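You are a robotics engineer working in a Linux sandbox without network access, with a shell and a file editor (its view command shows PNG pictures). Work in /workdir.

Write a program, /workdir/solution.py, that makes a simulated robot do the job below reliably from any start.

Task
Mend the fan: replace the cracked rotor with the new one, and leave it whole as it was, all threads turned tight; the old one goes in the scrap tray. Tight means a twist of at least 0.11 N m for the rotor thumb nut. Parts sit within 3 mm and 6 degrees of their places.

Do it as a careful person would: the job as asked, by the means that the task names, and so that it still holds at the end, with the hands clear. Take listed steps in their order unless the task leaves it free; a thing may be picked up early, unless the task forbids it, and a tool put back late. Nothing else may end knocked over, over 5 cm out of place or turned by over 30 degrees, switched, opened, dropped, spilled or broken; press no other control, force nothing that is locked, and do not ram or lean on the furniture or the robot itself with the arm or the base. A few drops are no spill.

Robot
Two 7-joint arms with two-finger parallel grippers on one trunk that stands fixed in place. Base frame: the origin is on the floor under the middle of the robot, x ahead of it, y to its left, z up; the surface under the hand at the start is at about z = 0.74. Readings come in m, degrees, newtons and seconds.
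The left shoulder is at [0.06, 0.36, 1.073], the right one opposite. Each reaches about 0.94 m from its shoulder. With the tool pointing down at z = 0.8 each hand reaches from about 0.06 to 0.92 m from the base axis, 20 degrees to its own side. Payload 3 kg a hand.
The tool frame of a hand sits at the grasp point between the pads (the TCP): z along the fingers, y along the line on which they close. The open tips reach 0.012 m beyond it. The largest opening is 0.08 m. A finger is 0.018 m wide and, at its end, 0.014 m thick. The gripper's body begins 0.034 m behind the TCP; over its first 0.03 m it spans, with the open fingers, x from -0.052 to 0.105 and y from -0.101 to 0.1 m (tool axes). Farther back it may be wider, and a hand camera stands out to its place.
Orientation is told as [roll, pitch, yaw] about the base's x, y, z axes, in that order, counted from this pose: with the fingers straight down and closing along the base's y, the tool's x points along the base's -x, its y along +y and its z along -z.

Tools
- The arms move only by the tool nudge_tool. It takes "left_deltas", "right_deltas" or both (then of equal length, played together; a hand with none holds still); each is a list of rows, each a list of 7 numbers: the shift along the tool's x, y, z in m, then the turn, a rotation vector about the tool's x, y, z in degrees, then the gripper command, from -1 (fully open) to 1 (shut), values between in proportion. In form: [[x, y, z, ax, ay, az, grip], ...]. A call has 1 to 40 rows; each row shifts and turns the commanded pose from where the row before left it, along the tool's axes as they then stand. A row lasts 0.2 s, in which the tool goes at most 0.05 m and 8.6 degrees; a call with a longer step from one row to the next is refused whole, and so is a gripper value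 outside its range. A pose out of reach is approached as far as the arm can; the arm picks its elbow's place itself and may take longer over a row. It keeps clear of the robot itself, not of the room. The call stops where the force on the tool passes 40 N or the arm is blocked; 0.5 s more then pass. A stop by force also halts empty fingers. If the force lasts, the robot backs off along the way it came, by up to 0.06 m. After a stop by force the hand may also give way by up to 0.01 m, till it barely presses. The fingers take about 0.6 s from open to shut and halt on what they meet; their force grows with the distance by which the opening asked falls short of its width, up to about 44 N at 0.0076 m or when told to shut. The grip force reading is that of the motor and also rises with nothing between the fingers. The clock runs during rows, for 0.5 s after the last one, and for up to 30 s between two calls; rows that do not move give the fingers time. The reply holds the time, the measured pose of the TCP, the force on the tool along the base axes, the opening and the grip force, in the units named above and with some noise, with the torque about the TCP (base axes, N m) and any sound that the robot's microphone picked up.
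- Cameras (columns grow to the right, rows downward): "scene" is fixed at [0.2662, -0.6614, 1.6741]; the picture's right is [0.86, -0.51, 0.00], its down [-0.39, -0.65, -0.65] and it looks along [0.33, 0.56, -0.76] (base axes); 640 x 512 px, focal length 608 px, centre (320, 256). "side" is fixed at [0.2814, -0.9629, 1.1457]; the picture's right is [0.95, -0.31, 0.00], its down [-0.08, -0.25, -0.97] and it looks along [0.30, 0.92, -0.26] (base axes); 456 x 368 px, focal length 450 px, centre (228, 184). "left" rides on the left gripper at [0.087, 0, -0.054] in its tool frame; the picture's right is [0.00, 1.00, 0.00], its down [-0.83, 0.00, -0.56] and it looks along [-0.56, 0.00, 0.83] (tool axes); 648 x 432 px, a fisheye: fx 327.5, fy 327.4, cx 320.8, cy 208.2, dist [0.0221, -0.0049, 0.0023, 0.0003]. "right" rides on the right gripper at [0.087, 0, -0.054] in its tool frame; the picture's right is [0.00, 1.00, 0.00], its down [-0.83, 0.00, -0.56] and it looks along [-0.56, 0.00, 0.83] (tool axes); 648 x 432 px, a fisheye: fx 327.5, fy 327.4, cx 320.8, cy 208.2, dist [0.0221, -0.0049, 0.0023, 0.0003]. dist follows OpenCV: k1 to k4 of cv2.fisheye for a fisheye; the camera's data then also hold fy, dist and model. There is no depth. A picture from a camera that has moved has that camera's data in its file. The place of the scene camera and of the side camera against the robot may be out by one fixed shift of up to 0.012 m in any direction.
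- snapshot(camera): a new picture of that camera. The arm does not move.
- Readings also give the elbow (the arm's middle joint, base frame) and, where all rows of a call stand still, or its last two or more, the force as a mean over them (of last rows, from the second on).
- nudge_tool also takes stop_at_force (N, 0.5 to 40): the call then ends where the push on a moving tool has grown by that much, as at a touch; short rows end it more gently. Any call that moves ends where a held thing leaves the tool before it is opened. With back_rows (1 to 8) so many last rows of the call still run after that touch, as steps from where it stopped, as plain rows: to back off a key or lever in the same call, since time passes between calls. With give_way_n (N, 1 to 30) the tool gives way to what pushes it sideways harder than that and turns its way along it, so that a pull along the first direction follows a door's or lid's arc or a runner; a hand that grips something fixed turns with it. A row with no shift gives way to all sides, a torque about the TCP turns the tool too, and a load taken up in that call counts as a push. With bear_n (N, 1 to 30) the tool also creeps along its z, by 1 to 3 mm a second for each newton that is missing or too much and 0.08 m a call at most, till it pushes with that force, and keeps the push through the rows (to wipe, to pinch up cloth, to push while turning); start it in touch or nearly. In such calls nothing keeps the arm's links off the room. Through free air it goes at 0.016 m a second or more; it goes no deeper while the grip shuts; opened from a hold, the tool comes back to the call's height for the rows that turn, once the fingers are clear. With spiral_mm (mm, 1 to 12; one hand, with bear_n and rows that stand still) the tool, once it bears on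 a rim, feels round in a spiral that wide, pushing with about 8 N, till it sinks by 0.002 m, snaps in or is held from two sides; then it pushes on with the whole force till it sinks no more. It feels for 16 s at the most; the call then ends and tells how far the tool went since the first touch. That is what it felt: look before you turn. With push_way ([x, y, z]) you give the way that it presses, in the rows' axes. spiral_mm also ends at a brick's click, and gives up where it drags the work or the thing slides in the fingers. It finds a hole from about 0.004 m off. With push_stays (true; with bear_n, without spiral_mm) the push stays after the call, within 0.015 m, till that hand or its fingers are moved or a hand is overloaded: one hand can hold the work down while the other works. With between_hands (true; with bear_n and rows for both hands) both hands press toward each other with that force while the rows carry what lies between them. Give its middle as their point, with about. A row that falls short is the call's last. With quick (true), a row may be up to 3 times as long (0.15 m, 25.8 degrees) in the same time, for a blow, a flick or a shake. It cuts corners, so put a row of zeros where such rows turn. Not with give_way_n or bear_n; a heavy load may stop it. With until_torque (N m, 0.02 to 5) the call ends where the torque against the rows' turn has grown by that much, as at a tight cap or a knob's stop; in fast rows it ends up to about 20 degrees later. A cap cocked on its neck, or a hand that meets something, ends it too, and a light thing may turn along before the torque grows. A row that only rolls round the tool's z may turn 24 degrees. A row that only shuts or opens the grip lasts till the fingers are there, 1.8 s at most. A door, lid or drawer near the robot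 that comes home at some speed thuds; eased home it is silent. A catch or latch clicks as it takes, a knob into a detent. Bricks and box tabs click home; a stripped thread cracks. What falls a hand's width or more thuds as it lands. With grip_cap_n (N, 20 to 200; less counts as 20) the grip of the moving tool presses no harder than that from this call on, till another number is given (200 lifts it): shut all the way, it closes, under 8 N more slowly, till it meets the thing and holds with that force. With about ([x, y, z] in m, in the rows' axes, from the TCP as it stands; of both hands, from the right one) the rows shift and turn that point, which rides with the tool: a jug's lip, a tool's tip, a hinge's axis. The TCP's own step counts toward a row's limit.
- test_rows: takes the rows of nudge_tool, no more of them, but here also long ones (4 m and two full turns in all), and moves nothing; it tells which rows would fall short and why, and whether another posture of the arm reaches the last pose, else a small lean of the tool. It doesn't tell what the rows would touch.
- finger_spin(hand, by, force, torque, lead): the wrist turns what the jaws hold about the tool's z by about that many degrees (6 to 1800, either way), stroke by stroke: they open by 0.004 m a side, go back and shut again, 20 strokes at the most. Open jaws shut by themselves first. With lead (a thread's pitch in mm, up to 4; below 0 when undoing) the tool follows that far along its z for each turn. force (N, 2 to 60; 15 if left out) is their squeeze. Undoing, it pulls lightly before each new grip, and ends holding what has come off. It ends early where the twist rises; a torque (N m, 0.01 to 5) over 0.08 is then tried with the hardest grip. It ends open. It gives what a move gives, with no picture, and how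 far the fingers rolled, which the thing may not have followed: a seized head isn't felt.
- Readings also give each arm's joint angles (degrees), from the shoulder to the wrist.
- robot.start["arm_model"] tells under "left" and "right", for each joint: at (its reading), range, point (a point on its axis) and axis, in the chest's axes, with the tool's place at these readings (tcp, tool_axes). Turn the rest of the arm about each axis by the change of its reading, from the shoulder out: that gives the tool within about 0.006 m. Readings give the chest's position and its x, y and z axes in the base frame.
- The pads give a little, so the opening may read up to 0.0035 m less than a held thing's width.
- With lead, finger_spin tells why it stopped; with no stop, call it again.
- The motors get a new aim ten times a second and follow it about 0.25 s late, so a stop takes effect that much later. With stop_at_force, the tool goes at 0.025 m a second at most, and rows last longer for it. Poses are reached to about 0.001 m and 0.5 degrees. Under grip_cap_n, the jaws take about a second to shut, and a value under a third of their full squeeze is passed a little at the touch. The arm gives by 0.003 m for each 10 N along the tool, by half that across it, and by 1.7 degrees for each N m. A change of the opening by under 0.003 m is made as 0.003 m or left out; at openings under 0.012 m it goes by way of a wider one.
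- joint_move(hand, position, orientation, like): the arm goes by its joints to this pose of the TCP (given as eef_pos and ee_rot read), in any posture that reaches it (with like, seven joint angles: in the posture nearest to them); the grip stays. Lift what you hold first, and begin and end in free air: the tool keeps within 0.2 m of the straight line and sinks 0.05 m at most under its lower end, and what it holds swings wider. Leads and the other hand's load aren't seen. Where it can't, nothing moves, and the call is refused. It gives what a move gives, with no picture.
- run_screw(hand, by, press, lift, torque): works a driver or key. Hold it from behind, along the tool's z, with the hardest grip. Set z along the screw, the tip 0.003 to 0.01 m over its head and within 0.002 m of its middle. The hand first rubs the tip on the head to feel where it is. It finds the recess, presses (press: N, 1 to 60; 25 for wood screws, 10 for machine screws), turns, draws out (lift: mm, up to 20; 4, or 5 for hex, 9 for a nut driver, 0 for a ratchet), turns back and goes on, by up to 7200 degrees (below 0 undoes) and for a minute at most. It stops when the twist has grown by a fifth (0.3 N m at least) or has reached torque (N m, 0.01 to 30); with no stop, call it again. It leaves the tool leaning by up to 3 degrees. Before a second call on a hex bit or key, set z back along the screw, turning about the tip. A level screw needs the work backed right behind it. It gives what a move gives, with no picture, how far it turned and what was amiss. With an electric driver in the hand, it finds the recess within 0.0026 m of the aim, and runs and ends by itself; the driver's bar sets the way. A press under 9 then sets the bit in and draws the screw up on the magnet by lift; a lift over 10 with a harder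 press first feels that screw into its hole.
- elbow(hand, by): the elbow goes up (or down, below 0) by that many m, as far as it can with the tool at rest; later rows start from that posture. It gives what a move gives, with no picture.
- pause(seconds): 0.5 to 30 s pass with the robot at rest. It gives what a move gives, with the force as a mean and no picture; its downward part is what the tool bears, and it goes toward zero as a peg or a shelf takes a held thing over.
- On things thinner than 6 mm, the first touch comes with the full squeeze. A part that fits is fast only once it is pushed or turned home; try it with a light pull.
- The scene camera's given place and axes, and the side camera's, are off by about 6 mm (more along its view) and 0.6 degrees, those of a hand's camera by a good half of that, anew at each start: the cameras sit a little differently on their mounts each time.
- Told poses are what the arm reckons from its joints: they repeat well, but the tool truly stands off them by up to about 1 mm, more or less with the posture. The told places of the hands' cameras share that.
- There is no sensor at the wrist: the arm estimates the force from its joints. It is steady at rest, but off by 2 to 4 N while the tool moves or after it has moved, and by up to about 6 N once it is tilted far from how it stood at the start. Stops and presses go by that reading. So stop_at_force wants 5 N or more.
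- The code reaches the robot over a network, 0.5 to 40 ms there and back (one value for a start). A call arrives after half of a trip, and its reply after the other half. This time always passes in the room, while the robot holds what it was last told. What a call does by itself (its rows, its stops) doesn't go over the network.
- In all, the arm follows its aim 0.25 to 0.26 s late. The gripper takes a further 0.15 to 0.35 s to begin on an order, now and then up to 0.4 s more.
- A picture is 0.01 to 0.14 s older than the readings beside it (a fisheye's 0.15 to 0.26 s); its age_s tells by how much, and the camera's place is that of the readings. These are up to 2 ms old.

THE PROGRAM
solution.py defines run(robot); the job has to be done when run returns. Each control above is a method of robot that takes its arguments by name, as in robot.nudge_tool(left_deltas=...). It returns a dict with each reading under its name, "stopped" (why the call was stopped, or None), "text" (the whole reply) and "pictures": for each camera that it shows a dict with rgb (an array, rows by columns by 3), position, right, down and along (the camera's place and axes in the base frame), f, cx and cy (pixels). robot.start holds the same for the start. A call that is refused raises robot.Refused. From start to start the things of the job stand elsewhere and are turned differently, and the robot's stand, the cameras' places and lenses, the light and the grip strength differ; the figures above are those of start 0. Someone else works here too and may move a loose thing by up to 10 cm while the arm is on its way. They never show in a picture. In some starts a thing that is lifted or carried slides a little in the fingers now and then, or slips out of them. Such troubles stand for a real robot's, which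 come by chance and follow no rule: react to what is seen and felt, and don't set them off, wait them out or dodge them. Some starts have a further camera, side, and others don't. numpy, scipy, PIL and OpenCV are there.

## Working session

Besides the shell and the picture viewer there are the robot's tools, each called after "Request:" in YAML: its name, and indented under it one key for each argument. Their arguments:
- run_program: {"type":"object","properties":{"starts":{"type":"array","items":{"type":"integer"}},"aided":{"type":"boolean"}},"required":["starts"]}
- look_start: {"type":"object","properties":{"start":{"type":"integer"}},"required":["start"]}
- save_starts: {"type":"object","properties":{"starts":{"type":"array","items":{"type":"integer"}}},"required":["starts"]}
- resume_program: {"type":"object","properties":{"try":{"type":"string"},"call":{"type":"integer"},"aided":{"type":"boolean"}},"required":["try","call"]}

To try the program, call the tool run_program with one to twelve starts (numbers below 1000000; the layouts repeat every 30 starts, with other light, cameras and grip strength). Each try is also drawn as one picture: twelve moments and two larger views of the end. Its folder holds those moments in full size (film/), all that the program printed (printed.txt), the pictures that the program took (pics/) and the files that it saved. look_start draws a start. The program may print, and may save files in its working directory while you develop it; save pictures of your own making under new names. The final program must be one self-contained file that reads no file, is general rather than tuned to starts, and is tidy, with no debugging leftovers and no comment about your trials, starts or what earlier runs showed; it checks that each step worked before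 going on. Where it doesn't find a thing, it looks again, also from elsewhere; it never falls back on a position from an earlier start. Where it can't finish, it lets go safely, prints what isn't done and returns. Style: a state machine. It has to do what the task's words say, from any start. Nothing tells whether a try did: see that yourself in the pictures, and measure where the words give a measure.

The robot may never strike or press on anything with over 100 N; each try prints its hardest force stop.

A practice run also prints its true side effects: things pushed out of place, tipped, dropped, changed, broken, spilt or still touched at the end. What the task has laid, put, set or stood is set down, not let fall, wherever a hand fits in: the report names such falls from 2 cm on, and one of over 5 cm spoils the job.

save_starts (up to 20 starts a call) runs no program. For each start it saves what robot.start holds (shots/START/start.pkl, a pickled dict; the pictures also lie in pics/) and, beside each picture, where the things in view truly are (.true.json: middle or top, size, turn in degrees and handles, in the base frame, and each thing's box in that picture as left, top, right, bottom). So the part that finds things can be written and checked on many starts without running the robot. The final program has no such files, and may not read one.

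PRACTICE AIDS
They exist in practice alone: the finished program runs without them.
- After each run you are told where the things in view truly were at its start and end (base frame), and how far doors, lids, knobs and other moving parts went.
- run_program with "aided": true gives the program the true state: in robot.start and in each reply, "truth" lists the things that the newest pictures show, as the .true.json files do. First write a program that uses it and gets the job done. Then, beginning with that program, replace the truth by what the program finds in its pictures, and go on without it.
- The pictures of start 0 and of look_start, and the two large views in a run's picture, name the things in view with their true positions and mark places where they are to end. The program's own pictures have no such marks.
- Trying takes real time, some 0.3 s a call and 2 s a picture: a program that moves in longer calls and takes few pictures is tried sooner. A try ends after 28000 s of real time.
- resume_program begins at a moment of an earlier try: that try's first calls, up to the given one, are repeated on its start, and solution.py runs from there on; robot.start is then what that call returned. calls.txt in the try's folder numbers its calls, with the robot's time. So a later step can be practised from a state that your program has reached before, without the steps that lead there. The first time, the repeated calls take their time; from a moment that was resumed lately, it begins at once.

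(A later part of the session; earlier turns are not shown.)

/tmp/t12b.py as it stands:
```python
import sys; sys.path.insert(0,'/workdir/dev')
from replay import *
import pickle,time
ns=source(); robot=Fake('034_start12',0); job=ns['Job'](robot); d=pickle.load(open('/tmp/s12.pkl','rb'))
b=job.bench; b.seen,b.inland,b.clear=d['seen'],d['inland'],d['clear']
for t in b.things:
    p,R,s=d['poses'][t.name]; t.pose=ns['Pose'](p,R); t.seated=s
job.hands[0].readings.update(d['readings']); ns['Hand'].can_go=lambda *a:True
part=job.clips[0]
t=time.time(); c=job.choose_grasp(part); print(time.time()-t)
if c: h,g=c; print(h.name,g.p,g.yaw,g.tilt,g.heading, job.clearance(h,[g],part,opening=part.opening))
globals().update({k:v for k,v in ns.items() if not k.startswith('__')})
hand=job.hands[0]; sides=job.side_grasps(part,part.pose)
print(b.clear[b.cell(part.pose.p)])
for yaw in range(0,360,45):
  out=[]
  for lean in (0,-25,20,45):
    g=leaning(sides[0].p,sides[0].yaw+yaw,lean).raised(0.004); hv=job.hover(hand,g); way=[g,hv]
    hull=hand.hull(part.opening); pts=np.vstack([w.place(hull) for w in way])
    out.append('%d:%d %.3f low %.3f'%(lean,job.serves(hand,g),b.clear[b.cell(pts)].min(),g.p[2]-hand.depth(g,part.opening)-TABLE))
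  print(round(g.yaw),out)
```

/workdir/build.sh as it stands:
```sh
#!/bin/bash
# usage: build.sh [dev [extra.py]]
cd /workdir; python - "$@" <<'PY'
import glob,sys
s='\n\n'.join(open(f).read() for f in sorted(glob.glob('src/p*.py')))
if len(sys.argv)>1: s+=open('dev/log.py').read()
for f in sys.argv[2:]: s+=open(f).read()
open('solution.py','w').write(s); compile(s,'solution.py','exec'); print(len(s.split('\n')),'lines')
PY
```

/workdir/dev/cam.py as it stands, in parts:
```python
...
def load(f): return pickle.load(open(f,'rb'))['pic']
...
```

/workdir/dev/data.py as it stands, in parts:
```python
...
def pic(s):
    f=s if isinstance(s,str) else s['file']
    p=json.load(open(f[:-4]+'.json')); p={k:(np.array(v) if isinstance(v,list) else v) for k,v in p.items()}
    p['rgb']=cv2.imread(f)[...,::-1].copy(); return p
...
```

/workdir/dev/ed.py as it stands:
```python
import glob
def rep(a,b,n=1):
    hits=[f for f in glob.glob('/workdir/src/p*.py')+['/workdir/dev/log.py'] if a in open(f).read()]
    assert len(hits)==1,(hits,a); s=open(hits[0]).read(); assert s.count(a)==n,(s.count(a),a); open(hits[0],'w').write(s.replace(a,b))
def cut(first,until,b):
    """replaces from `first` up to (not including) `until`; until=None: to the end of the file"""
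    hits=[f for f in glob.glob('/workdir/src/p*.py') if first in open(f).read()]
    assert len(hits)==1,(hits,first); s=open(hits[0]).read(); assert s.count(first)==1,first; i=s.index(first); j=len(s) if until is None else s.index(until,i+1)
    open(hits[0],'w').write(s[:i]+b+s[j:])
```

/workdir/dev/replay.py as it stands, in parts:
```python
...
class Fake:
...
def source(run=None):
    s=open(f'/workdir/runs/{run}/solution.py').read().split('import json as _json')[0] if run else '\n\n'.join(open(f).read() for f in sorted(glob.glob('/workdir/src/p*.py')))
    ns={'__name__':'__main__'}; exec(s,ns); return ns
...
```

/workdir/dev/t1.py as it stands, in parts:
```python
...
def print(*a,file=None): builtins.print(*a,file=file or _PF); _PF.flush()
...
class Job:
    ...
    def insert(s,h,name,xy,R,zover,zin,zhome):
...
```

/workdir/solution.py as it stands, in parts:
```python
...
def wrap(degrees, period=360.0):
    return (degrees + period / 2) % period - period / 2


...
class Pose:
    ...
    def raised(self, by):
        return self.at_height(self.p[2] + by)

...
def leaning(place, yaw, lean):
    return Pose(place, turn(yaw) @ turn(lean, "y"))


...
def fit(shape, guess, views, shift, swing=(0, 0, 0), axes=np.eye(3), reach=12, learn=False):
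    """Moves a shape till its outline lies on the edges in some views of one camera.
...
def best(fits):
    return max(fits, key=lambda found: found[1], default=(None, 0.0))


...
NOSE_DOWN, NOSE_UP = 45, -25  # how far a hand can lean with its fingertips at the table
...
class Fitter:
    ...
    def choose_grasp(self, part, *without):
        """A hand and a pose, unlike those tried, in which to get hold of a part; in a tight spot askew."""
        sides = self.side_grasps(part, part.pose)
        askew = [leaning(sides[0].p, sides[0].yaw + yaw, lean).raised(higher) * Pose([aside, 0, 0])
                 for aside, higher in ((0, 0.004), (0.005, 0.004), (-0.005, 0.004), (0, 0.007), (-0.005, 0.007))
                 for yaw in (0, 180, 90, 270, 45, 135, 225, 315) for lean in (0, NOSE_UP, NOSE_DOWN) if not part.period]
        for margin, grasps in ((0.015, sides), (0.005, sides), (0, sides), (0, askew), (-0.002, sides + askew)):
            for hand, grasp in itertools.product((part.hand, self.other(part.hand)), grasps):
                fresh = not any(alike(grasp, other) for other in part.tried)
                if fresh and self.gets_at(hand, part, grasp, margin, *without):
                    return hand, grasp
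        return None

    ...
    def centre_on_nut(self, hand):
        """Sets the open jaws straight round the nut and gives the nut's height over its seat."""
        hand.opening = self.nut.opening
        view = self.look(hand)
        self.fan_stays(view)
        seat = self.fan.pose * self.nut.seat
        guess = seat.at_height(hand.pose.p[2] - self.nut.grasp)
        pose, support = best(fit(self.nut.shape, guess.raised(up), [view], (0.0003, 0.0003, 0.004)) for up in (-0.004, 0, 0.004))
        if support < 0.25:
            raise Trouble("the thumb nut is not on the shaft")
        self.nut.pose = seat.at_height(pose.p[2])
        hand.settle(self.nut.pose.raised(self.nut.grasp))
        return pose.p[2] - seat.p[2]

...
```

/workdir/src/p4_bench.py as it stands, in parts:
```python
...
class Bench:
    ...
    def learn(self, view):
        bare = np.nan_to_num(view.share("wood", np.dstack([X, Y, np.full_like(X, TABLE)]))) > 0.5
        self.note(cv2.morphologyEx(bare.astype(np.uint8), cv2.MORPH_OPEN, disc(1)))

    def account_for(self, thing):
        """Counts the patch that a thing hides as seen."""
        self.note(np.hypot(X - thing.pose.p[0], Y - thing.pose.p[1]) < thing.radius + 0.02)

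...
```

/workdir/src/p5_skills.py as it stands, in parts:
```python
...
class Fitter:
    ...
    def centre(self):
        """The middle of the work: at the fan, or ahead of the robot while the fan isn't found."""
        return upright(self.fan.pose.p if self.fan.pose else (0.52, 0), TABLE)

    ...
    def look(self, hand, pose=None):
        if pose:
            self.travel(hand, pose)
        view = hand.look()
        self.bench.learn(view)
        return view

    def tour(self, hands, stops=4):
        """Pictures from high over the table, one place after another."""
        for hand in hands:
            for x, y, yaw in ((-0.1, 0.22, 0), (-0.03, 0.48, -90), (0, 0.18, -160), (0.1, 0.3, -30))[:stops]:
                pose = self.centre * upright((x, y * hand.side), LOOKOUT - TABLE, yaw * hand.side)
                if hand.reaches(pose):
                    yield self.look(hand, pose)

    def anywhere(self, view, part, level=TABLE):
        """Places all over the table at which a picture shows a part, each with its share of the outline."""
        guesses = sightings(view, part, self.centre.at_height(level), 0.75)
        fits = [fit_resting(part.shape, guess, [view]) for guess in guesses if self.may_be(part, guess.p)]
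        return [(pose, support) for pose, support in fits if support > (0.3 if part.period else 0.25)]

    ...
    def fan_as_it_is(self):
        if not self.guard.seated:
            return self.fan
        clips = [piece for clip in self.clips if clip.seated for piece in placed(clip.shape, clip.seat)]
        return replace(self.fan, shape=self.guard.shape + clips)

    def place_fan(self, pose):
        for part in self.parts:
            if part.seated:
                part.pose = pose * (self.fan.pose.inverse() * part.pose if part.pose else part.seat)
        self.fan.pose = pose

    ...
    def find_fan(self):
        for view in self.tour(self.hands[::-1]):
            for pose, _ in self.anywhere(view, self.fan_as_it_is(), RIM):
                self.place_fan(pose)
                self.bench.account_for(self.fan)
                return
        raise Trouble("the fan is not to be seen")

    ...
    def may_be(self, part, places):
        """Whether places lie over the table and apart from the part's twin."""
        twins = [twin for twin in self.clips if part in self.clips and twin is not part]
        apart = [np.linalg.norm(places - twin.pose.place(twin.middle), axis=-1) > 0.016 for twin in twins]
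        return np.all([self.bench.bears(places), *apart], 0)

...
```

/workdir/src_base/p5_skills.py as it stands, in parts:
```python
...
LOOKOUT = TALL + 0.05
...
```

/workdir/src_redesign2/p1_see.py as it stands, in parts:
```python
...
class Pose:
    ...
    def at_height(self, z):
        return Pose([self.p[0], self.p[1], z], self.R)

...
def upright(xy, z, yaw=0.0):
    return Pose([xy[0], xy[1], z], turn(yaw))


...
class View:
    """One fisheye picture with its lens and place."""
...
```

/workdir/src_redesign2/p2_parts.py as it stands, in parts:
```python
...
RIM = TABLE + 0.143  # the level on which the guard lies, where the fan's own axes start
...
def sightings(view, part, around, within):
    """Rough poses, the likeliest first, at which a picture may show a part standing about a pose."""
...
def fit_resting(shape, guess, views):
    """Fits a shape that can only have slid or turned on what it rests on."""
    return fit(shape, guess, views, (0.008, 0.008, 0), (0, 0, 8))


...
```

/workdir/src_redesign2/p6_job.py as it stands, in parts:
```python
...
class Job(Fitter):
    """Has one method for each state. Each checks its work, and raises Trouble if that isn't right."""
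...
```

```bash
cd /workdir/dev && python - <<'E'
import sys; sys.path.insert(0,'/workdir/dev')
from ed import *
rep('''        askew = [leaning(sides[0].p''','''        yaws = [] if part.period else sorted(range(0, 360, 30), key=lambda yaw: abs(wrap(yaw, 90)))
        askew = [leaning(sides[0].p''')
rep('''                 for yaw in (0, 180, 90, 270, 45, 135, 225, 315) for lean in (0, NOSE_UP, NOSE_DOWN) if not part.period]''',
'''                 for yaw in yaws for lean in (0, NOSE_UP, NOSE_DOWN)]''')
rep('''        pose, support = best(fit(self.nut.shape, guess.raised(up), [view], (0.0003, 0.0003, 0.004)) for up in (-0.004, 0, 0.004))''',
'''        pose, support = best(fit(self.nut.shape, guess.raised(up), [view], (0.0003, 0.0003, 0.004))
                             for up in (-0.004, 0, 0.004))''')
E
python /tmp/t12b.py | head -2; cd ..; ./build.sh; awk 'length>120{print FILENAME": "FNR": "length}' solution.py; python - <<'E'
import ast,re
s=open('/workdir/solution.py').read(); t=ast.parse(s)
names=set()
for n in ast.walk(t):
    if isinstance(n,(ast.FunctionDef,ast.ClassDef)): names.add(n.name)
    elif isinstance(n,(ast.Import,ast.ImportFrom)): names|={a.asname or a.name for a in n.names}
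    elif isinstance(n,ast.Name) and isinstance(n.ctx,ast.Store): names.add(n.id)
    elif isinstance(n,ast.Attribute) and isinstance(n.ctx,ast.Store): names.add(n.attr)
    elif isinstance(n,ast.arg): names.add(n.arg)
print([n for n in sorted(names) if len(re.findall(r'\b'+n+r'\b',s))<2])
E
```

```text
1.6211345195770264
right [ 0.64378424 -0.35441515  0.75947192] -178.69678542301006 45.00000000000001 -178.69678542301006 -0.0018749999580904841
1691 lines
['CHECK', 'FIT_GUARD', 'FIT_NUT', 'LIFT_GUARD', 'PULL_CLIPS', 'TIGHTEN_NUT', 'UNDO_NUT', '__mul__', 'fit_clips', 'fit_guard', 'fit_nut', 'fit_rotor', 'lift_guard', 'pull_clips', 'recover', 'scrap_rotor', 'survey', 'tighten_nut', 'undo_nut']
```

```bash
cd /workdir && ./build.sh && grep -n -i -E "truth|open\(|json|pickle|debug|start [0-9]" solution.py; rm -rf src_final1; cp -r src src_final1
```

```text
1691 lines
```

Request:
run_program:
  starts: [53,54,55,56,57,58,59,60,61,62,63,64]
  aided: false

```text
start 53: the program ran to its end; ended at 1070 s after 583 calls; force stops 0; side effects: none; picture: runs/035_start53/film.png
truly, at the start (base frame, m): new rotor middle [0.55, 0.297, 0.757], turned 77.0 degrees; fan guard middle [0.46, 0.0, 0.912], turned -90.0 degrees; rotor thumb nut middle [0.46, 0.0, 0.904], turned -90.0 degrees; guard clip middle [0.46, 0.118, 0.897], turned -90.0 degrees; guard clip middle [0.46, -0.118, 0.897], turned -90.0 degrees; cracked rotor middle [0.46, -0.007, 0.877], turned -90.0 degrees; tfan scrap top [0.517, -0.275, 0.744], turned -89.0 degrees; leaflet middle [0.786, -0.216, 0.873], turned -87.0 degrees; scrap tray middle [0.517, -0.275, 0.751], turned -89.0 degrees; table fan middle [0.46, 0.0, 0.823], turned -90.0 degrees
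truly, at the end (base frame, m): new rotor middle [0.469, 0.004, 0.877], turned 28.0 degrees; fan guard middle [0.463, 0.0, 0.912], turned -92.0 degrees; rotor thumb nut middle [0.463, 0.001, 0.904], turned -108.0 degrees; guard clip middle [0.467, 0.119, 0.897], turned -67.0 degrees; guard clip middle [0.459, -0.117, 0.897], turned -72.0 degrees; cracked rotor middle [0.517, -0.283, 0.761], turned -90.0 degrees; tfan scrap top [0.517, -0.275, 0.744], turned -89.0 degrees; scrap tray middle [0.517, -0.275, 0.751], turned -89.0 degrees
Trouble trying to pull the clips off: the right hand has lost its hold.
The fan is mended.

start 54: the program ran to its end; ended at 1019 s after 547 calls; force stops 0; side effects: none; picture: runs/035_start54/film.png
truly, at the start (base frame, m): new rotor middle [0.451, 0.254, 0.757], turned -78.0 degrees; fan guard middle [0.51, 0.0, 0.912], turned -90.0 degrees; rotor thumb nut middle [0.51, 0.0, 0.904], turned -90.0 degrees; guard clip middle [0.51, 0.118, 0.897], turned -90.0 degrees; guard clip middle [0.51, -0.118, 0.897], turned -90.0 degrees; cracked rotor middle [0.51, -0.006, 0.877], turned -90.0 degrees; tfan scrap top [0.498, -0.304, 0.744], turned -73.0 degrees; table fan middle [0.51, 0.0, 0.823], turned -90.0 degrees; scrap tray middle [0.498, -0.304, 0.751], turned -73.0 degrees; leaflet middle [0.813, -0.397, 0.873], turned -84.0 degrees
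truly, at the end (base frame, m): new rotor middle [0.513, -0.006, 0.877], turned -90.0 degrees; fan guard middle [0.513, 0.001, 0.912], turned -91.0 degrees; rotor thumb nut middle [0.513, 0.0, 0.904], turned -95.0 degrees; guard clip middle [0.514, 0.118, 0.897], turned -91.0 degrees; guard clip middle [0.512, -0.118, 0.897], turned -88.0 degrees; cracked rotor middle [0.499, -0.312, 0.761], turned -89.0 degrees; tfan scrap top [0.498, -0.304, 0.744], turned -73.0 degrees; scrap tray middle [0.498, -0.304, 0.751], turned -73.0 degrees; leaflet middle [0.813, -0.397, 0.873], turned -84.0 degrees
The fan is mended.

start 55: the program ran to its end; ended at 1081 s after 595 calls; force stops 0; side effects: none; picture: runs/035_start55/film.png
truly, at the start (base frame, m): new rotor middle [0.651, 0.424, 0.757], turned -29.0 degrees; fan guard middle [0.51, 0.05, 0.912], turned -90.0 degrees; rotor thumb nut middle [0.51, 0.05, 0.904], turned -90.0 degrees; guard clip middle [0.51, 0.168, 0.897], turned -90.0 degrees; guard clip middle [0.51, -0.068, 0.897], turned -90.0 degrees; cracked rotor middle [0.51, 0.044, 0.877], turned -90.0 degrees; tfan scrap top [0.482, -0.269, 0.744], turned -81.0 degrees; leaflet middle [0.817, -0.167, 0.873], turned -85.0 degrees; table fan middle [0.51, 0.05, 0.823], turned -90.0 degrees; scrap tray middle [0.482, -0.269, 0.751], turned -81.0 degrees
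truly, at the end (base frame, m): new rotor middle [0.519, 0.053, 0.877], turned 27.0 degrees; fan guard middle [0.513, 0.05, 0.912], turned -93.0 degrees; rotor thumb nut middle [0.512, 0.05, 0.904], turned -101.0 degrees; guard clip middle [0.518, 0.168, 0.897], turned -94.0 degrees; guard clip middle [0.507, -0.068, 0.897], turned -66.0 degrees; cracked rotor middle [0.483, -0.276, 0.761], turned -90.0 degrees; tfan scrap top [0.482, -0.269, 0.744], turned -81.0 degrees; scrap tray middle [0.482, -0.269, 0.751], turned -81.0 degrees
The fan is mended.

start 56: the program ran to its end; ended at 1038 s after 555 calls; force stops 0; side effects: none; picture: runs/035_start56/film.png
truly, at the start (base frame, m): new rotor middle [0.473, 0.329, 0.757], turned -92.0 degrees; fan guard middle [0.46, 0.0, 0.912], turned -90.0 degrees; rotor thumb nut middle [0.46, 0.0, 0.904], turned -90.0 degrees; guard clip middle [0.46, 0.118, 0.897], turned -90.0 degrees; guard clip middle [0.46, -0.118, 0.897], turned -90.0 degrees; cracked rotor middle [0.46, -0.007, 0.877], turned -90.0 degrees; tfan scrap top [0.473, -0.331, 0.744], turned -107.0 degrees; table fan middle [0.46, 0.0, 0.823], turned -90.0 degrees; scrap tray middle [0.473, -0.331, 0.751], turned -107.0 degrees; leaflet middle [0.799, -0.371, 0.873], turned -95.0 degrees
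truly, at the end (base frame, m): new rotor middle [0.461, -0.006, 0.877], turned -92.0 degrees; fan guard middle [0.462, 0.0, 0.912], turned -92.0 degrees; rotor thumb nut middle [0.462, 0.0, 0.904], turned -152.0 degrees; guard clip middle [0.465, 0.118, 0.897], turned -92.0 degrees; guard clip middle [0.458, -0.118, 0.897], turned -93.0 degrees; cracked rotor middle [0.474, -0.34, 0.761], turned -90.0 degrees; tfan scrap top [0.473, -0.331, 0.744], turned -107.0 degrees; scrap tray middle [0.473, -0.331, 0.751], turned -107.0 degrees; leaflet middle [0.799, -0.371, 0.873], turned -95.0 degrees
The fan is mended.

start 57: the program ran to its end; ended at 1057 s after 554 calls; force stops 0; side effects: none; picture: runs/035_start57/film.png
truly, at the start (base frame, m): new rotor middle [0.515, 0.218, 0.757], turned -15.0 degrees; fan guard middle [0.51, -0.1, 0.912], turned -90.0 degrees; rotor thumb nut middle [0.51, -0.1, 0.904], turned -90.0 degrees; guard clip middle [0.51, 0.018, 0.897], turned -90.0 degrees; guard clip middle [0.51, -0.218, 0.897], turned -90.0 degrees; cracked rotor middle [0.51, -0.106, 0.877], turned -90.0 degrees; tfan scrap top [0.481, -0.37, 0.744], turned -75.0 degrees; table fan middle [0.51, -0.1, 0.823], turned -90.0 degrees; scrap tray middle [0.481, -0.37, 0.751], turned -75.0 degrees
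truly, at the end (base frame, m): new rotor middle [0.518, -0.098, 0.877], turned 24.0 degrees; fan guard middle [0.513, -0.101, 0.912], turned -96.0 degrees; rotor thumb nut middle [0.512, -0.101, 0.904], turned -101.0 degrees; guard clip middle [0.526, 0.017, 0.897], turned -118.0 degrees; guard clip middle [0.499, -0.218, 0.897], turned -97.0 degrees; cracked rotor middle [0.482, -0.378, 0.761], turned -92.0 degrees; tfan scrap top [0.481, -0.37, 0.744], turned -75.0 degrees; scrap tray middle [0.481, -0.37, 0.751], turned -75.0 degrees; leaflet middle [0.817, -0.501, 0.873], turned -79.0 degrees
The fan is mended.

start 58: the program ran to its end; ended at 362 s after 139 calls; force stops 0; side effects: none; picture: runs/035_start58/film.png
truly, at the start (base frame, m): new rotor middle [0.733, 0.352, 0.757], turned 145.0 degrees; fan guard middle [0.76, 0.0, 0.912], turned -90.0 degrees; rotor thumb nut middle [0.76, 0.0, 0.904], turned -90.0 degrees; guard clip middle [0.76, 0.118, 0.897], turned -90.0 degrees; guard clip middle [0.76, -0.118, 0.897], turned -90.0 degrees; cracked rotor middle [0.76, -0.007, 0.877], turned -90.0 degrees; tfan scrap top [0.734, -0.315, 0.744], turned -92.0 degrees; scrap tray middle [0.734, -0.315, 0.751], turned -92.0 degrees; table fan middle [0.76, 0.0, 0.823], turned -90.0 degrees
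truly, at the end (base frame, m): new rotor middle [0.733, 0.352, 0.757], turned 145.0 degrees; fan guard middle [0.76, 0.0, 0.912], turned -90.0 degrees; rotor thumb nut middle [0.76, 0.0, 0.904], turned -90.0 degrees; guard clip middle [0.76, 0.118, 0.897], turned -90.0 degrees; guard clip middle [0.76, -0.118, 0.897], turned -90.0 degrees; cracked rotor middle [0.76, -0.007, 0.877], turned -90.0 degrees; tfan scrap top [0.734, -0.315, 0.744], turned -92.0 degrees; scrap tray middle [0.734, -0.315, 0.751], turned -92.0 degrees
Trouble trying to look the table over: the fan is not to be seen.
Trouble trying to look the table over: the fan is not to be seen.
Trouble trying to look the table over: the fan is not to be seen.
Trouble trying to look the table over: the fan is not to be seen.
Trouble trying to look the table over: the fan is not to be seen.
Not done: look the table over; pull the clips off; lift the guard off; undo the thumb nut; lay the cracked rotor in the scrap tray; put the new rotor on; screw the thumb nut on; tighten the thumb nut; put the guard on; push the clips on; check the work.

start 59: the program ran to its end; ended at 1150 s after 611 calls; force stops 0; side effects: none; picture: runs/035_start59/film.png
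truly, at the start (base frame, m): new rotor middle [0.853, 0.271, 0.757], turned -3.0 degrees; fan guard middle [0.66, 0.0, 0.912], turned -90.0 degrees; rotor thumb nut middle [0.66, 0.0, 0.904], turned -90.0 degrees; guard clip middle [0.66, 0.118, 0.897], turned -90.0 degrees; guard clip middle [0.66, -0.118, 0.897], turned -90.0 degrees; cracked rotor middle [0.66, -0.006, 0.877], turned -90.0 degrees; tfan scrap top [0.654, -0.298, 0.744], turned -95.0 degrees; scrap tray middle [0.654, -0.298, 0.751], turned -95.0 degrees; leaflet middle [0.931, -0.205, 0.873], turned -87.0 degrees; table fan middle [0.66, 0.0, 0.823], turned -90.0 degrees
truly, at the end (base frame, m): new rotor middle [0.67, 0.004, 0.877], turned 27.0 degrees; fan guard middle [0.665, 0.001, 0.912], turned -93.0 degrees; rotor thumb nut middle [0.664, 0.001, 0.904], turned 30.0 degrees; guard clip middle [0.67, 0.118, 0.897], turned -94.0 degrees; guard clip middle [0.658, -0.117, 0.897], turned -93.0 degrees; cracked rotor middle [0.655, -0.304, 0.761], turned -78.0 degrees; tfan scrap top [0.654, -0.298, 0.744], turned -95.0 degrees; scrap tray middle [0.654, -0.298, 0.751], turned -95.0 degrees
Trouble trying to undo the thumb nut: the left hand has lost its hold.
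The fan is mended.

start 60: the program ran to its end; ended at 1049 s after 562 calls; force stops 0; side effects: none; picture: runs/035_start60/film.png
truly, at the start (base frame, m): new rotor middle [0.675, 0.339, 0.757], turned -151.0 degrees; fan guard middle [0.51, 0.05, 0.912], turned -90.0 degrees; rotor thumb nut middle [0.51, 0.05, 0.904], turned -90.0 degrees; guard clip middle [0.51, 0.168, 0.897], turned -90.0 degrees; guard clip middle [0.51, -0.068, 0.897], turned -90.0 degrees; cracked rotor middle [0.51, 0.044, 0.877], turned -90.0 degrees; tfan scrap top [0.465, -0.232, 0.744], turned -119.0 degrees; table fan middle [0.51, 0.05, 0.823], turned -90.0 degrees; leaflet middle [0.798, -0.358, 0.873], turned -93.0 degrees; scrap tray middle [0.465, -0.232, 0.751], turned -119.0 degrees
truly, at the end (base frame, m): new rotor middle [0.51, 0.043, 0.877], turned -108.0 degrees; fan guard middle [0.512, 0.05, 0.912], turned -94.0 degrees; rotor thumb nut middle [0.512, 0.05, 0.904], turned -83.0 degrees; guard clip middle [0.521, 0.167, 0.897], turned -97.0 degrees; guard clip middle [0.502, -0.068, 0.897], turned -74.0 degrees; cracked rotor middle [0.465, -0.239, 0.761], turned -89.0 degrees; tfan scrap top [0.465, -0.232, 0.744], turned -119.0 degrees; scrap tray middle [0.465, -0.232, 0.751], turned -119.0 degrees; leaflet middle [0.798, -0.358, 0.873], turned -93.0 degrees
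The fan is mended.

start 61: the program ran to its end; ended at 1059 s after 583 calls; force stops 0; side effects: none; picture: runs/035_start61/film.png
truly, at the start (base frame, m): new rotor middle [0.69, 0.393, 0.757], turned -14.0 degrees; fan guard middle [0.56, 0.05, 0.912], turned -90.0 degrees; rotor thumb nut middle [0.56, 0.05, 0.904], turned -90.0 degrees; guard clip middle [0.56, 0.168, 0.897], turned -90.0 degrees; guard clip middle [0.56, -0.068, 0.897], turned -90.0 degrees; cracked rotor middle [0.56, 0.044, 0.877], turned -90.0 degrees; tfan scrap top [0.578, -0.269, 0.744], turned -88.0 degrees; scrap tray middle [0.578, -0.269, 0.751], turned -88.0 degrees; table fan middle [0.56, 0.05, 0.823], turned -90.0 degrees; leaflet middle [0.859, -0.276, 0.873], turned -98.0 degrees
truly, at the end (base frame, m): new rotor middle [0.569, 0.053, 0.877], turned 27.0 degrees; fan guard middle [0.563, 0.05, 0.912], turned -93.0 degrees; rotor thumb nut middle [0.563, 0.051, 0.904], turned -111.0 degrees; guard clip middle [0.57, 0.169, 0.897], turned -95.0 degrees; guard clip middle [0.556, -0.067, 0.897], turned -119.0 degrees; cracked rotor middle [0.579, -0.277, 0.761], turned -90.0 degrees; tfan scrap top [0.578, -0.269, 0.744], turned -88.0 degrees; scrap tray middle [0.578, -0.269, 0.751], turned -88.0 degrees
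The fan is mended.

start 62: the program ran to its end; ended at 1077 s after 567 calls; force stops 0; side effects: none; picture: runs/035_start62/film.png
truly, at the start (base frame, m): new rotor middle [0.69, 0.205, 0.757], turned -117.0 degrees; fan guard middle [0.51, -0.05, 0.912], turned -90.0 degrees; rotor thumb nut middle [0.51, -0.05, 0.904], turned -90.0 degrees; guard clip middle [0.51, 0.068, 0.897], turned -90.0 degrees; guard clip middle [0.51, -0.168, 0.897], turned -90.0 degrees; cracked rotor middle [0.51, -0.057, 0.877], turned -90.0 degrees; tfan scrap top [0.451, -0.356, 0.744], turned -109.0 degrees; scrap tray middle [0.451, -0.356, 0.751], turned -109.0 degrees; table fan middle [0.51, -0.05, 0.823], turned -90.0 degrees
truly, at the end (base frame, m): new rotor middle [0.511, -0.056, 0.877], turned -96.0 degrees; fan guard middle [0.511, -0.049, 0.912], turned -97.0 degrees; rotor thumb nut middle [0.512, -0.049, 0.904], turned -124.0 degrees; guard clip middle [0.526, 0.068, 0.897], turned -97.0 degrees; guard clip middle [0.498, -0.166, 0.897], turned -97.0 degrees; cracked rotor middle [0.452, -0.363, 0.761], turned -90.0 degrees; tfan scrap top [0.451, -0.356, 0.744], turned -109.0 degrees; scrap tray middle [0.451, -0.356, 0.751], turned -109.0 degrees; leaflet middle [0.818, -0.452, 0.873], turned -88.0 degrees
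The fan is mended.

start 63: the program ran to its end; ended at 1132 s after 636 calls; force stops 0; side effects: none; picture: runs/035_start63/film.png
truly, at the start (base frame, m): new rotor middle [0.531, 0.314, 0.757], turned 136.0 degrees; fan guard middle [0.51, 0.05, 0.912], turned -90.0 degrees; rotor thumb nut middle [0.51, 0.05, 0.904], turned -90.0 degrees; guard clip middle [0.51, 0.168, 0.897], turned -90.0 degrees; guard clip middle [0.51, -0.068, 0.897], turned -90.0 degrees; cracked rotor middle [0.51, 0.044, 0.877], turned -90.0 degrees; tfan scrap top [0.414, -0.215, 0.744], turned -98.0 degrees; leaflet middle [0.858, -0.296, 0.873], turned -89.0 degrees; table fan middle [0.51, 0.05, 0.823], turned -90.0 degrees; scrap tray middle [0.414, -0.215, 0.751], turned -98.0 degrees
truly, at the end (base frame, m): new rotor middle [0.508, 0.054, 0.877], turned 149.0 degrees; fan guard middle [0.514, 0.05, 0.912], turned -91.0 degrees; rotor thumb nut middle [0.513, 0.051, 0.904], turned -100.0 degrees; guard clip middle [0.515, 0.169, 0.897], turned -123.0 degrees; guard clip middle [0.511, -0.067, 0.897], turned -92.0 degrees; cracked rotor middle [0.415, -0.223, 0.761], turned -86.0 degrees; tfan scrap top [0.414, -0.215, 0.744], turned -98.0 degrees; scrap tray middle [0.414, -0.215, 0.751], turned -98.0 degrees; leaflet middle [0.858, -0.296, 0.873], turned -89.0 degrees
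Trouble trying to lift the guard off: the left hand has lost its hold.
Trouble trying to put the guard on: the left hand has lost its hold.
The fan is mended.

start 64: the program ran to its end; ended at 1032 s after 570 calls; force stops 0; side effects: none; picture: runs/035_start64/film.png
truly, at the start (base frame, m): new rotor middle [0.484, 0.344, 0.757], turned 115.0 degrees; fan guard middle [0.46, 0.05, 0.912], turned -90.0 degrees; rotor thumb nut middle [0.46, 0.05, 0.904], turned -90.0 degrees; guard clip middle [0.46, 0.168, 0.897], turned -90.0 degrees; guard clip middle [0.46, -0.068, 0.897], turned -90.0 degrees; cracked rotor middle [0.46, 0.044, 0.877], turned -90.0 degrees; tfan scrap top [0.52, -0.287, 0.744], turned -89.0 degrees; scrap tray middle [0.52, -0.287, 0.751], turned -89.0 degrees; leaflet middle [0.769, -0.251, 0.873], turned -99.0 degrees; table fan middle [0.46, 0.05, 0.823], turned -90.0 degrees
truly, at the end (base frame, m): new rotor middle [0.456, 0.053, 0.877], turned 145.0 degrees; fan guard middle [0.461, 0.05, 0.912], turned -95.0 degrees; rotor thumb nut middle [0.461, 0.05, 0.904], turned -158.0 degrees; guard clip middle [0.472, 0.167, 0.897], turned -97.0 degrees; guard clip middle [0.451, -0.068, 0.897], turned -94.0 degrees; cracked rotor middle [0.521, -0.294, 0.761], turned -90.0 degrees; tfan scrap top [0.52, -0.287, 0.744], turned -89.0 degrees; scrap tray middle [0.52, -0.287, 0.751], turned -89.0 degrees; leaflet middle [0.769, -0.251, 0.873], turned -99.0 degrees
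The fan is mended.
```

```bash
cd /workdir && ls runs/035_start58/pics | head -30 && python - <<'E'
import cv2,glob,numpy as np
fs=sorted(glob.glob('/workdir/runs/035_start58/pics/*.png'))
fs=[f for f in fs if '/000_' not in f][:6]
ims=[cv2.imread(f) for f in fs]
print([f.split('/')[-1] for f in fs])
cv2.imwrite('/tmp/m58.png',np.vstack([np.hstack(ims[0:2]),np.hstack(ims[2:4]),np.hstack(ims[4:6])]))
E
```

```text
000_left.json
000_left.png
000_right.json
000_right.png
000_scene.json
000_scene.png
000_side.json
000_side.png
005_left.json
005_left.png
009_left.json
009_left.png
013_left.json
013_left.png
017_left.json
017_left.png
022_right.json
022_right.png
026_right.json
026_right.png
030_right.json
030_right.png
034_right.json
034_right.png
041_left.json
041_left.png
046_left.json
046_left.png
050_left.json
050_left.png
['005_left.png', '009_left.png', '013_left.png', '017_left.png', '022_right.png', '026_right.png']
```

View /tmp/m58.png

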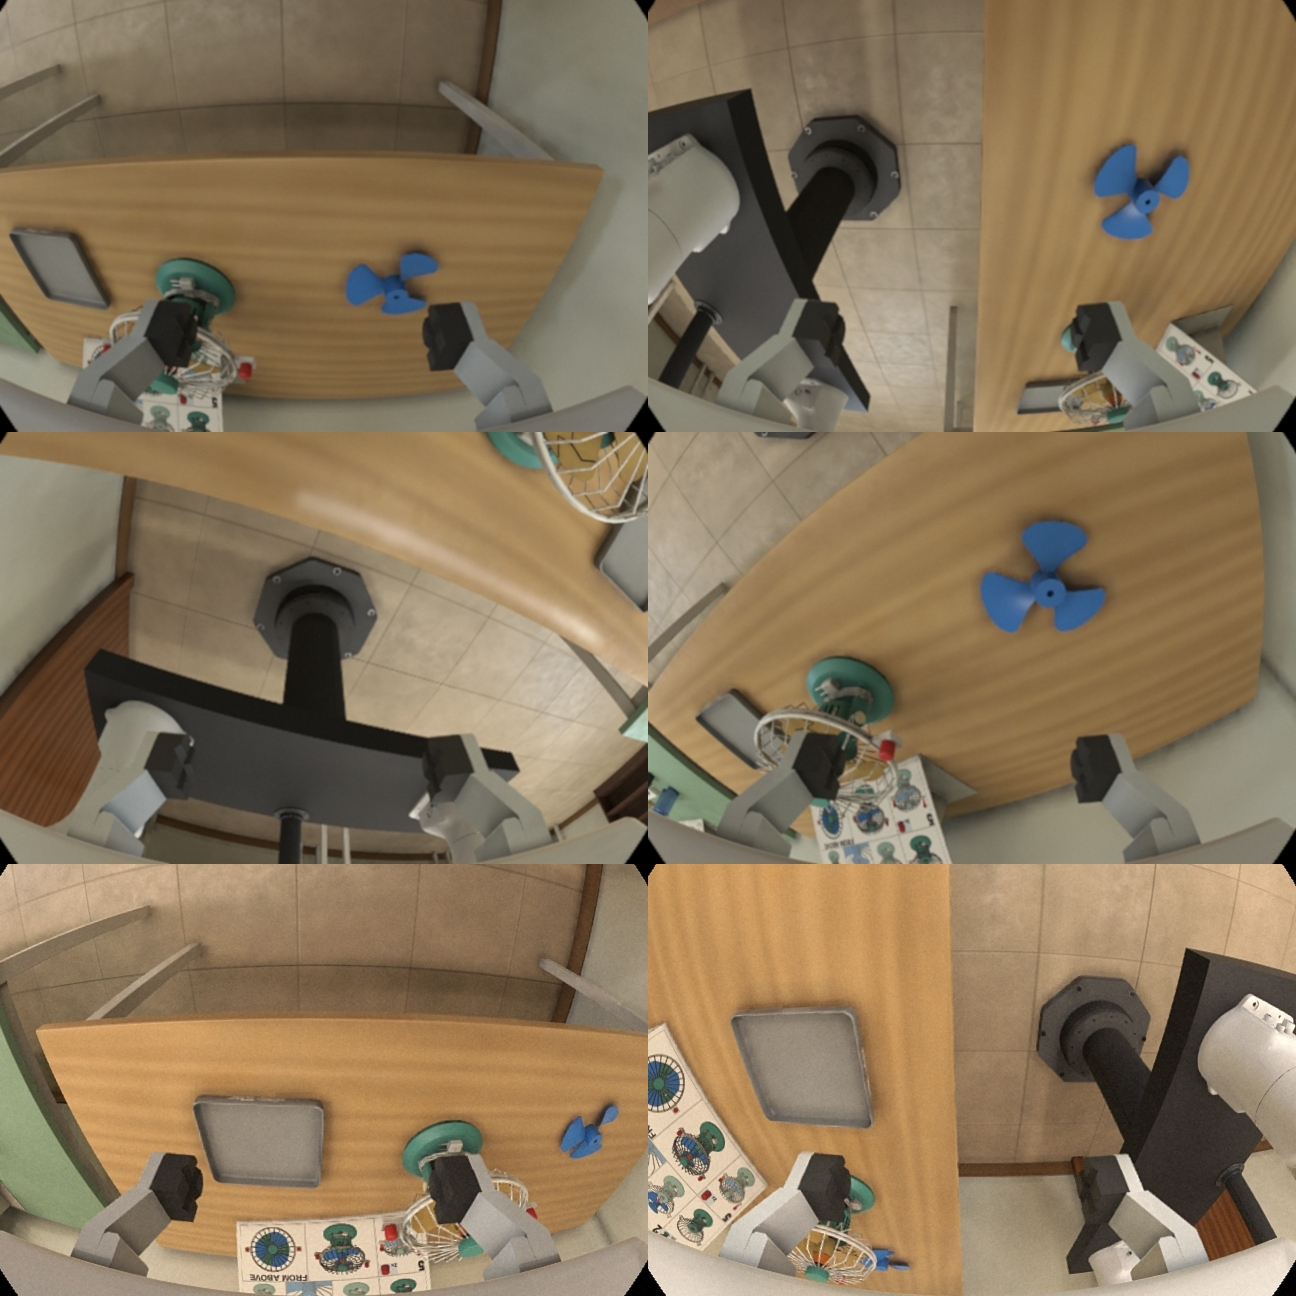

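```bash
cd /workdir/dev && cat data.py | head -30 && cat > /tmp/f58.py <<'E'
import sys; sys.path.insert(0,'/workdir/dev')
from replay import *
ns=source(); globals().update({k:v for k,v in ns.items() if not k.startswith('__')})
job=Job(Fake('034_start12',0))
fs=[f for f in sorted(glob.glob('/workdir/runs/035_start58/pics/*.png')) if '/000_' not in f][:8]
for f in fs:
    hand=job.hands['left' in f]; v=View(pic(f),hand.camera); job.bench.learn(v); part=job.fan_as_it_is()
    g=sightings(v,part,job.centre.at_height(RIM),0.75)
    print(f[-13:],np.round(hand.camera.wood,2),[(np.round(p.p[:2],2).tolist(),bool(job.may_be(part,p.p)),round(fit_resting(part.shape,p,[v])[1],2)) for p in g], 'true',round(fit_resting(part.shape,upright((0.76,0),RIM),[v])[1],2))
E
python /tmp/f58.py; python - <<'E'
import glob,json
out={}
for s in range(30):
    for f in glob.glob(f'/workdir/shots/{s}/pics/*scene.true.json')+glob.glob(f'/workdir/shots/{s}/*scene.true.json'):
        d=json.load(open(f)); d=d if isinstance(d,list) else d.get('things',d)
        for t in d:
            if t['name']=='fan guard': out[s]=t.get('centre',t.get('middle'))[:2]
print(out)
E
```

```text
import json,glob,os,cv2,numpy as np
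def shots(run):
    """all snapshots of a logged run: dicts with pic, tag, readings and the newest truth"""
    files=[f for f in sorted(glob.glob(f'/workdir/runs/{run}/pics/*.png'),key=lambda f:int(f.split('/')[-1].split('_')[0])) if '/000_' not in f]
    out=[];T={};clips=[];last={}
    for l in open(f'/workdir/runs/{run}/log.jsonl'):
        d=json.loads(l); last.update(d)
        fresh=set()
        for t in d.get('truth') or []:
            if t['name']!='guard clip': T[t['name']]=t
            fresh.add(t['name'])
        c=[t for t in d.get('truth') or [] if t['name']=='guard clip']
        if d['call']=='snapshot':
            cam=d['args']['camera']; f=[files[len(out)]]; assert cam in f[0].split('/')[-1]
            out.append(dict(run=run,n=d['n'],tag=d['tag'][5:],cam=cam,file=f[0],rd=dict(last),T=dict(T),clips=c,fresh=fresh))
    return out
def pic(s):
    f=s if isinstance(s,str) else s['file']
    p=json.load(open(f[:-4]+'.json')); p={k:(np.array(v) if isinstance(v,list) else v) for k,v in p.items()}
    p['rgb']=cv2.imread(f)[...,::-1].copy(); return p
RUNS=['015_start1','015_start28']+['017_start%d'%s for s in(2,7,10,13,23,29)]; SET=['018_start17','018_start9','018_start4']
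/005_left.png [ 0.21 -0.41  4.74] [([0.75, -0.0], True, np.float64(0.28)), ([0.78, -0.02], True, np.float64(0.26)), ([0.89, 0.01], True, np.float64(0.13))] true 0.28
/009_left.png [ 0.21 -0.41  4.74] [([0.74, 0.01], True, np.float64(0.11))] true 0.12
/013_left.png [ 0.21 -0.41  4.74] [] true 0.04
/017_left.png [ 0.21 -0.41  4.74] [([0.66, 0.18], True, np.float64(0.18)), ([0.76, -0.01], True, np.float64(0.19)), ([0.64, 0.16], True, np.float64(0.12))] true 0.19
022_right.png [ 0.27 -0.46  4.94] [([0.76, -0.01], True, np.float64(0.28)), ([0.68, -0.2], True, np.float64(0.13)), ([0.88, -0.09], True, np.float64(0.15)), ([0.71, -0.28], True, np.float64(0.07)), ([0.73, -0.02], True, np.float64(0.16))] true 0.28
026_right.png [ 0.27 -0.46  4.94] [([0.76, -0.01], True, np.float64(0.24)), ([0.75, -0.04], True, np.float64(0.14)), ([0.75, -0.36], True, np.float64(0.06)), ([0.59, -0.3], True, np.float64(0.04))] true 0.25
030_right.png [ 0.27 -0.46  4.94] [] true 0.06
034_right.png [ 0.27 -0.46  4.94] [([0.76, -0.01], True, np.float64(0.28)), ([0.65, -0.19], True, np.float64(0.19)), ([0.64, -0.17], True, np.float64(0.16)), ([0.78, -0.25], True, np.float64(0.16)), ([0.93, -0.11], True, np.float64(0.09))] true 0.28
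{0: [0.51, 0.05], 1: [0.56, 0.05], 2: [0.51, -0.05], 3: [0.51, 0.05], 4: [0.46, 0.05], 5: [0.56, 0.1], 6: [0.51, 0.1], 7: [0.46, -0.05], 8: [0.46, 0.1], 9: [0.46, 0.1], 10: [0.46, 0.05], 11: [0.56, 0.0], 12: [0.51, 0.0], 13: [0.56, 0.0], 14: [0.56, 0.0], 15: [0.51, -0.1], 16: [0.56, 0.0], 17: [0.46, 0.0], 18: [0.46, 0.0], 19: [0.46, 0.0], 20: [0.56, 0.0], 21: [0.51, -0.05], 22: [0.61, 0.05], 23: [0.46, 0.0], 24: [0.51, 0.0], 25: [0.51, 0.05], 26: [0.46, 0.0], 27: [0.51, -0.1], 28: [0.76, 0.0], 29: [0.66, 0.0]}
```

```bash
cd /workdir/dev && python - <<'E'
import sys; sys.path.insert(0,'/workdir/dev')
from ed import *
rep('''        for view in self.tour(self.hands[::-1]):
            for pose, _ in self.anywhere(view, self.fan_as_it_is(), RIM):
                self.place_fan(pose)
                self.bench.account_for(self.fan)
                return
''','''        """Sweeps the table from near to far, since the fingers hide much of what lies ahead of a hand."""
        for y, hand, x in itertools.product((0.15, 0.35, 0), self.hands[::-1], (0.45, 0.58, 0.7)):
            view = self.look(hand, upright((x, y * hand.side), LOOKOUT))
            pose, _ = best(self.anywhere(view, self.fan_as_it_is(), RIM))
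            if pose:
                self.place_fan(pose)
                self.bench.account_for(self.fan)
                return
''')
E
cd .. && ./build.sh dev && python - <<'E'
import numpy as np
for x,y in((0.7,0),(0.7,.15),(0.45,.35)): print(np.linalg.norm(np.array([x,y,1.06+.207])-[.06,.36,1.073]))
E
```

```text
1780 lines
0.7594972021014955
0.7009536361272405
0.435701732840254
```

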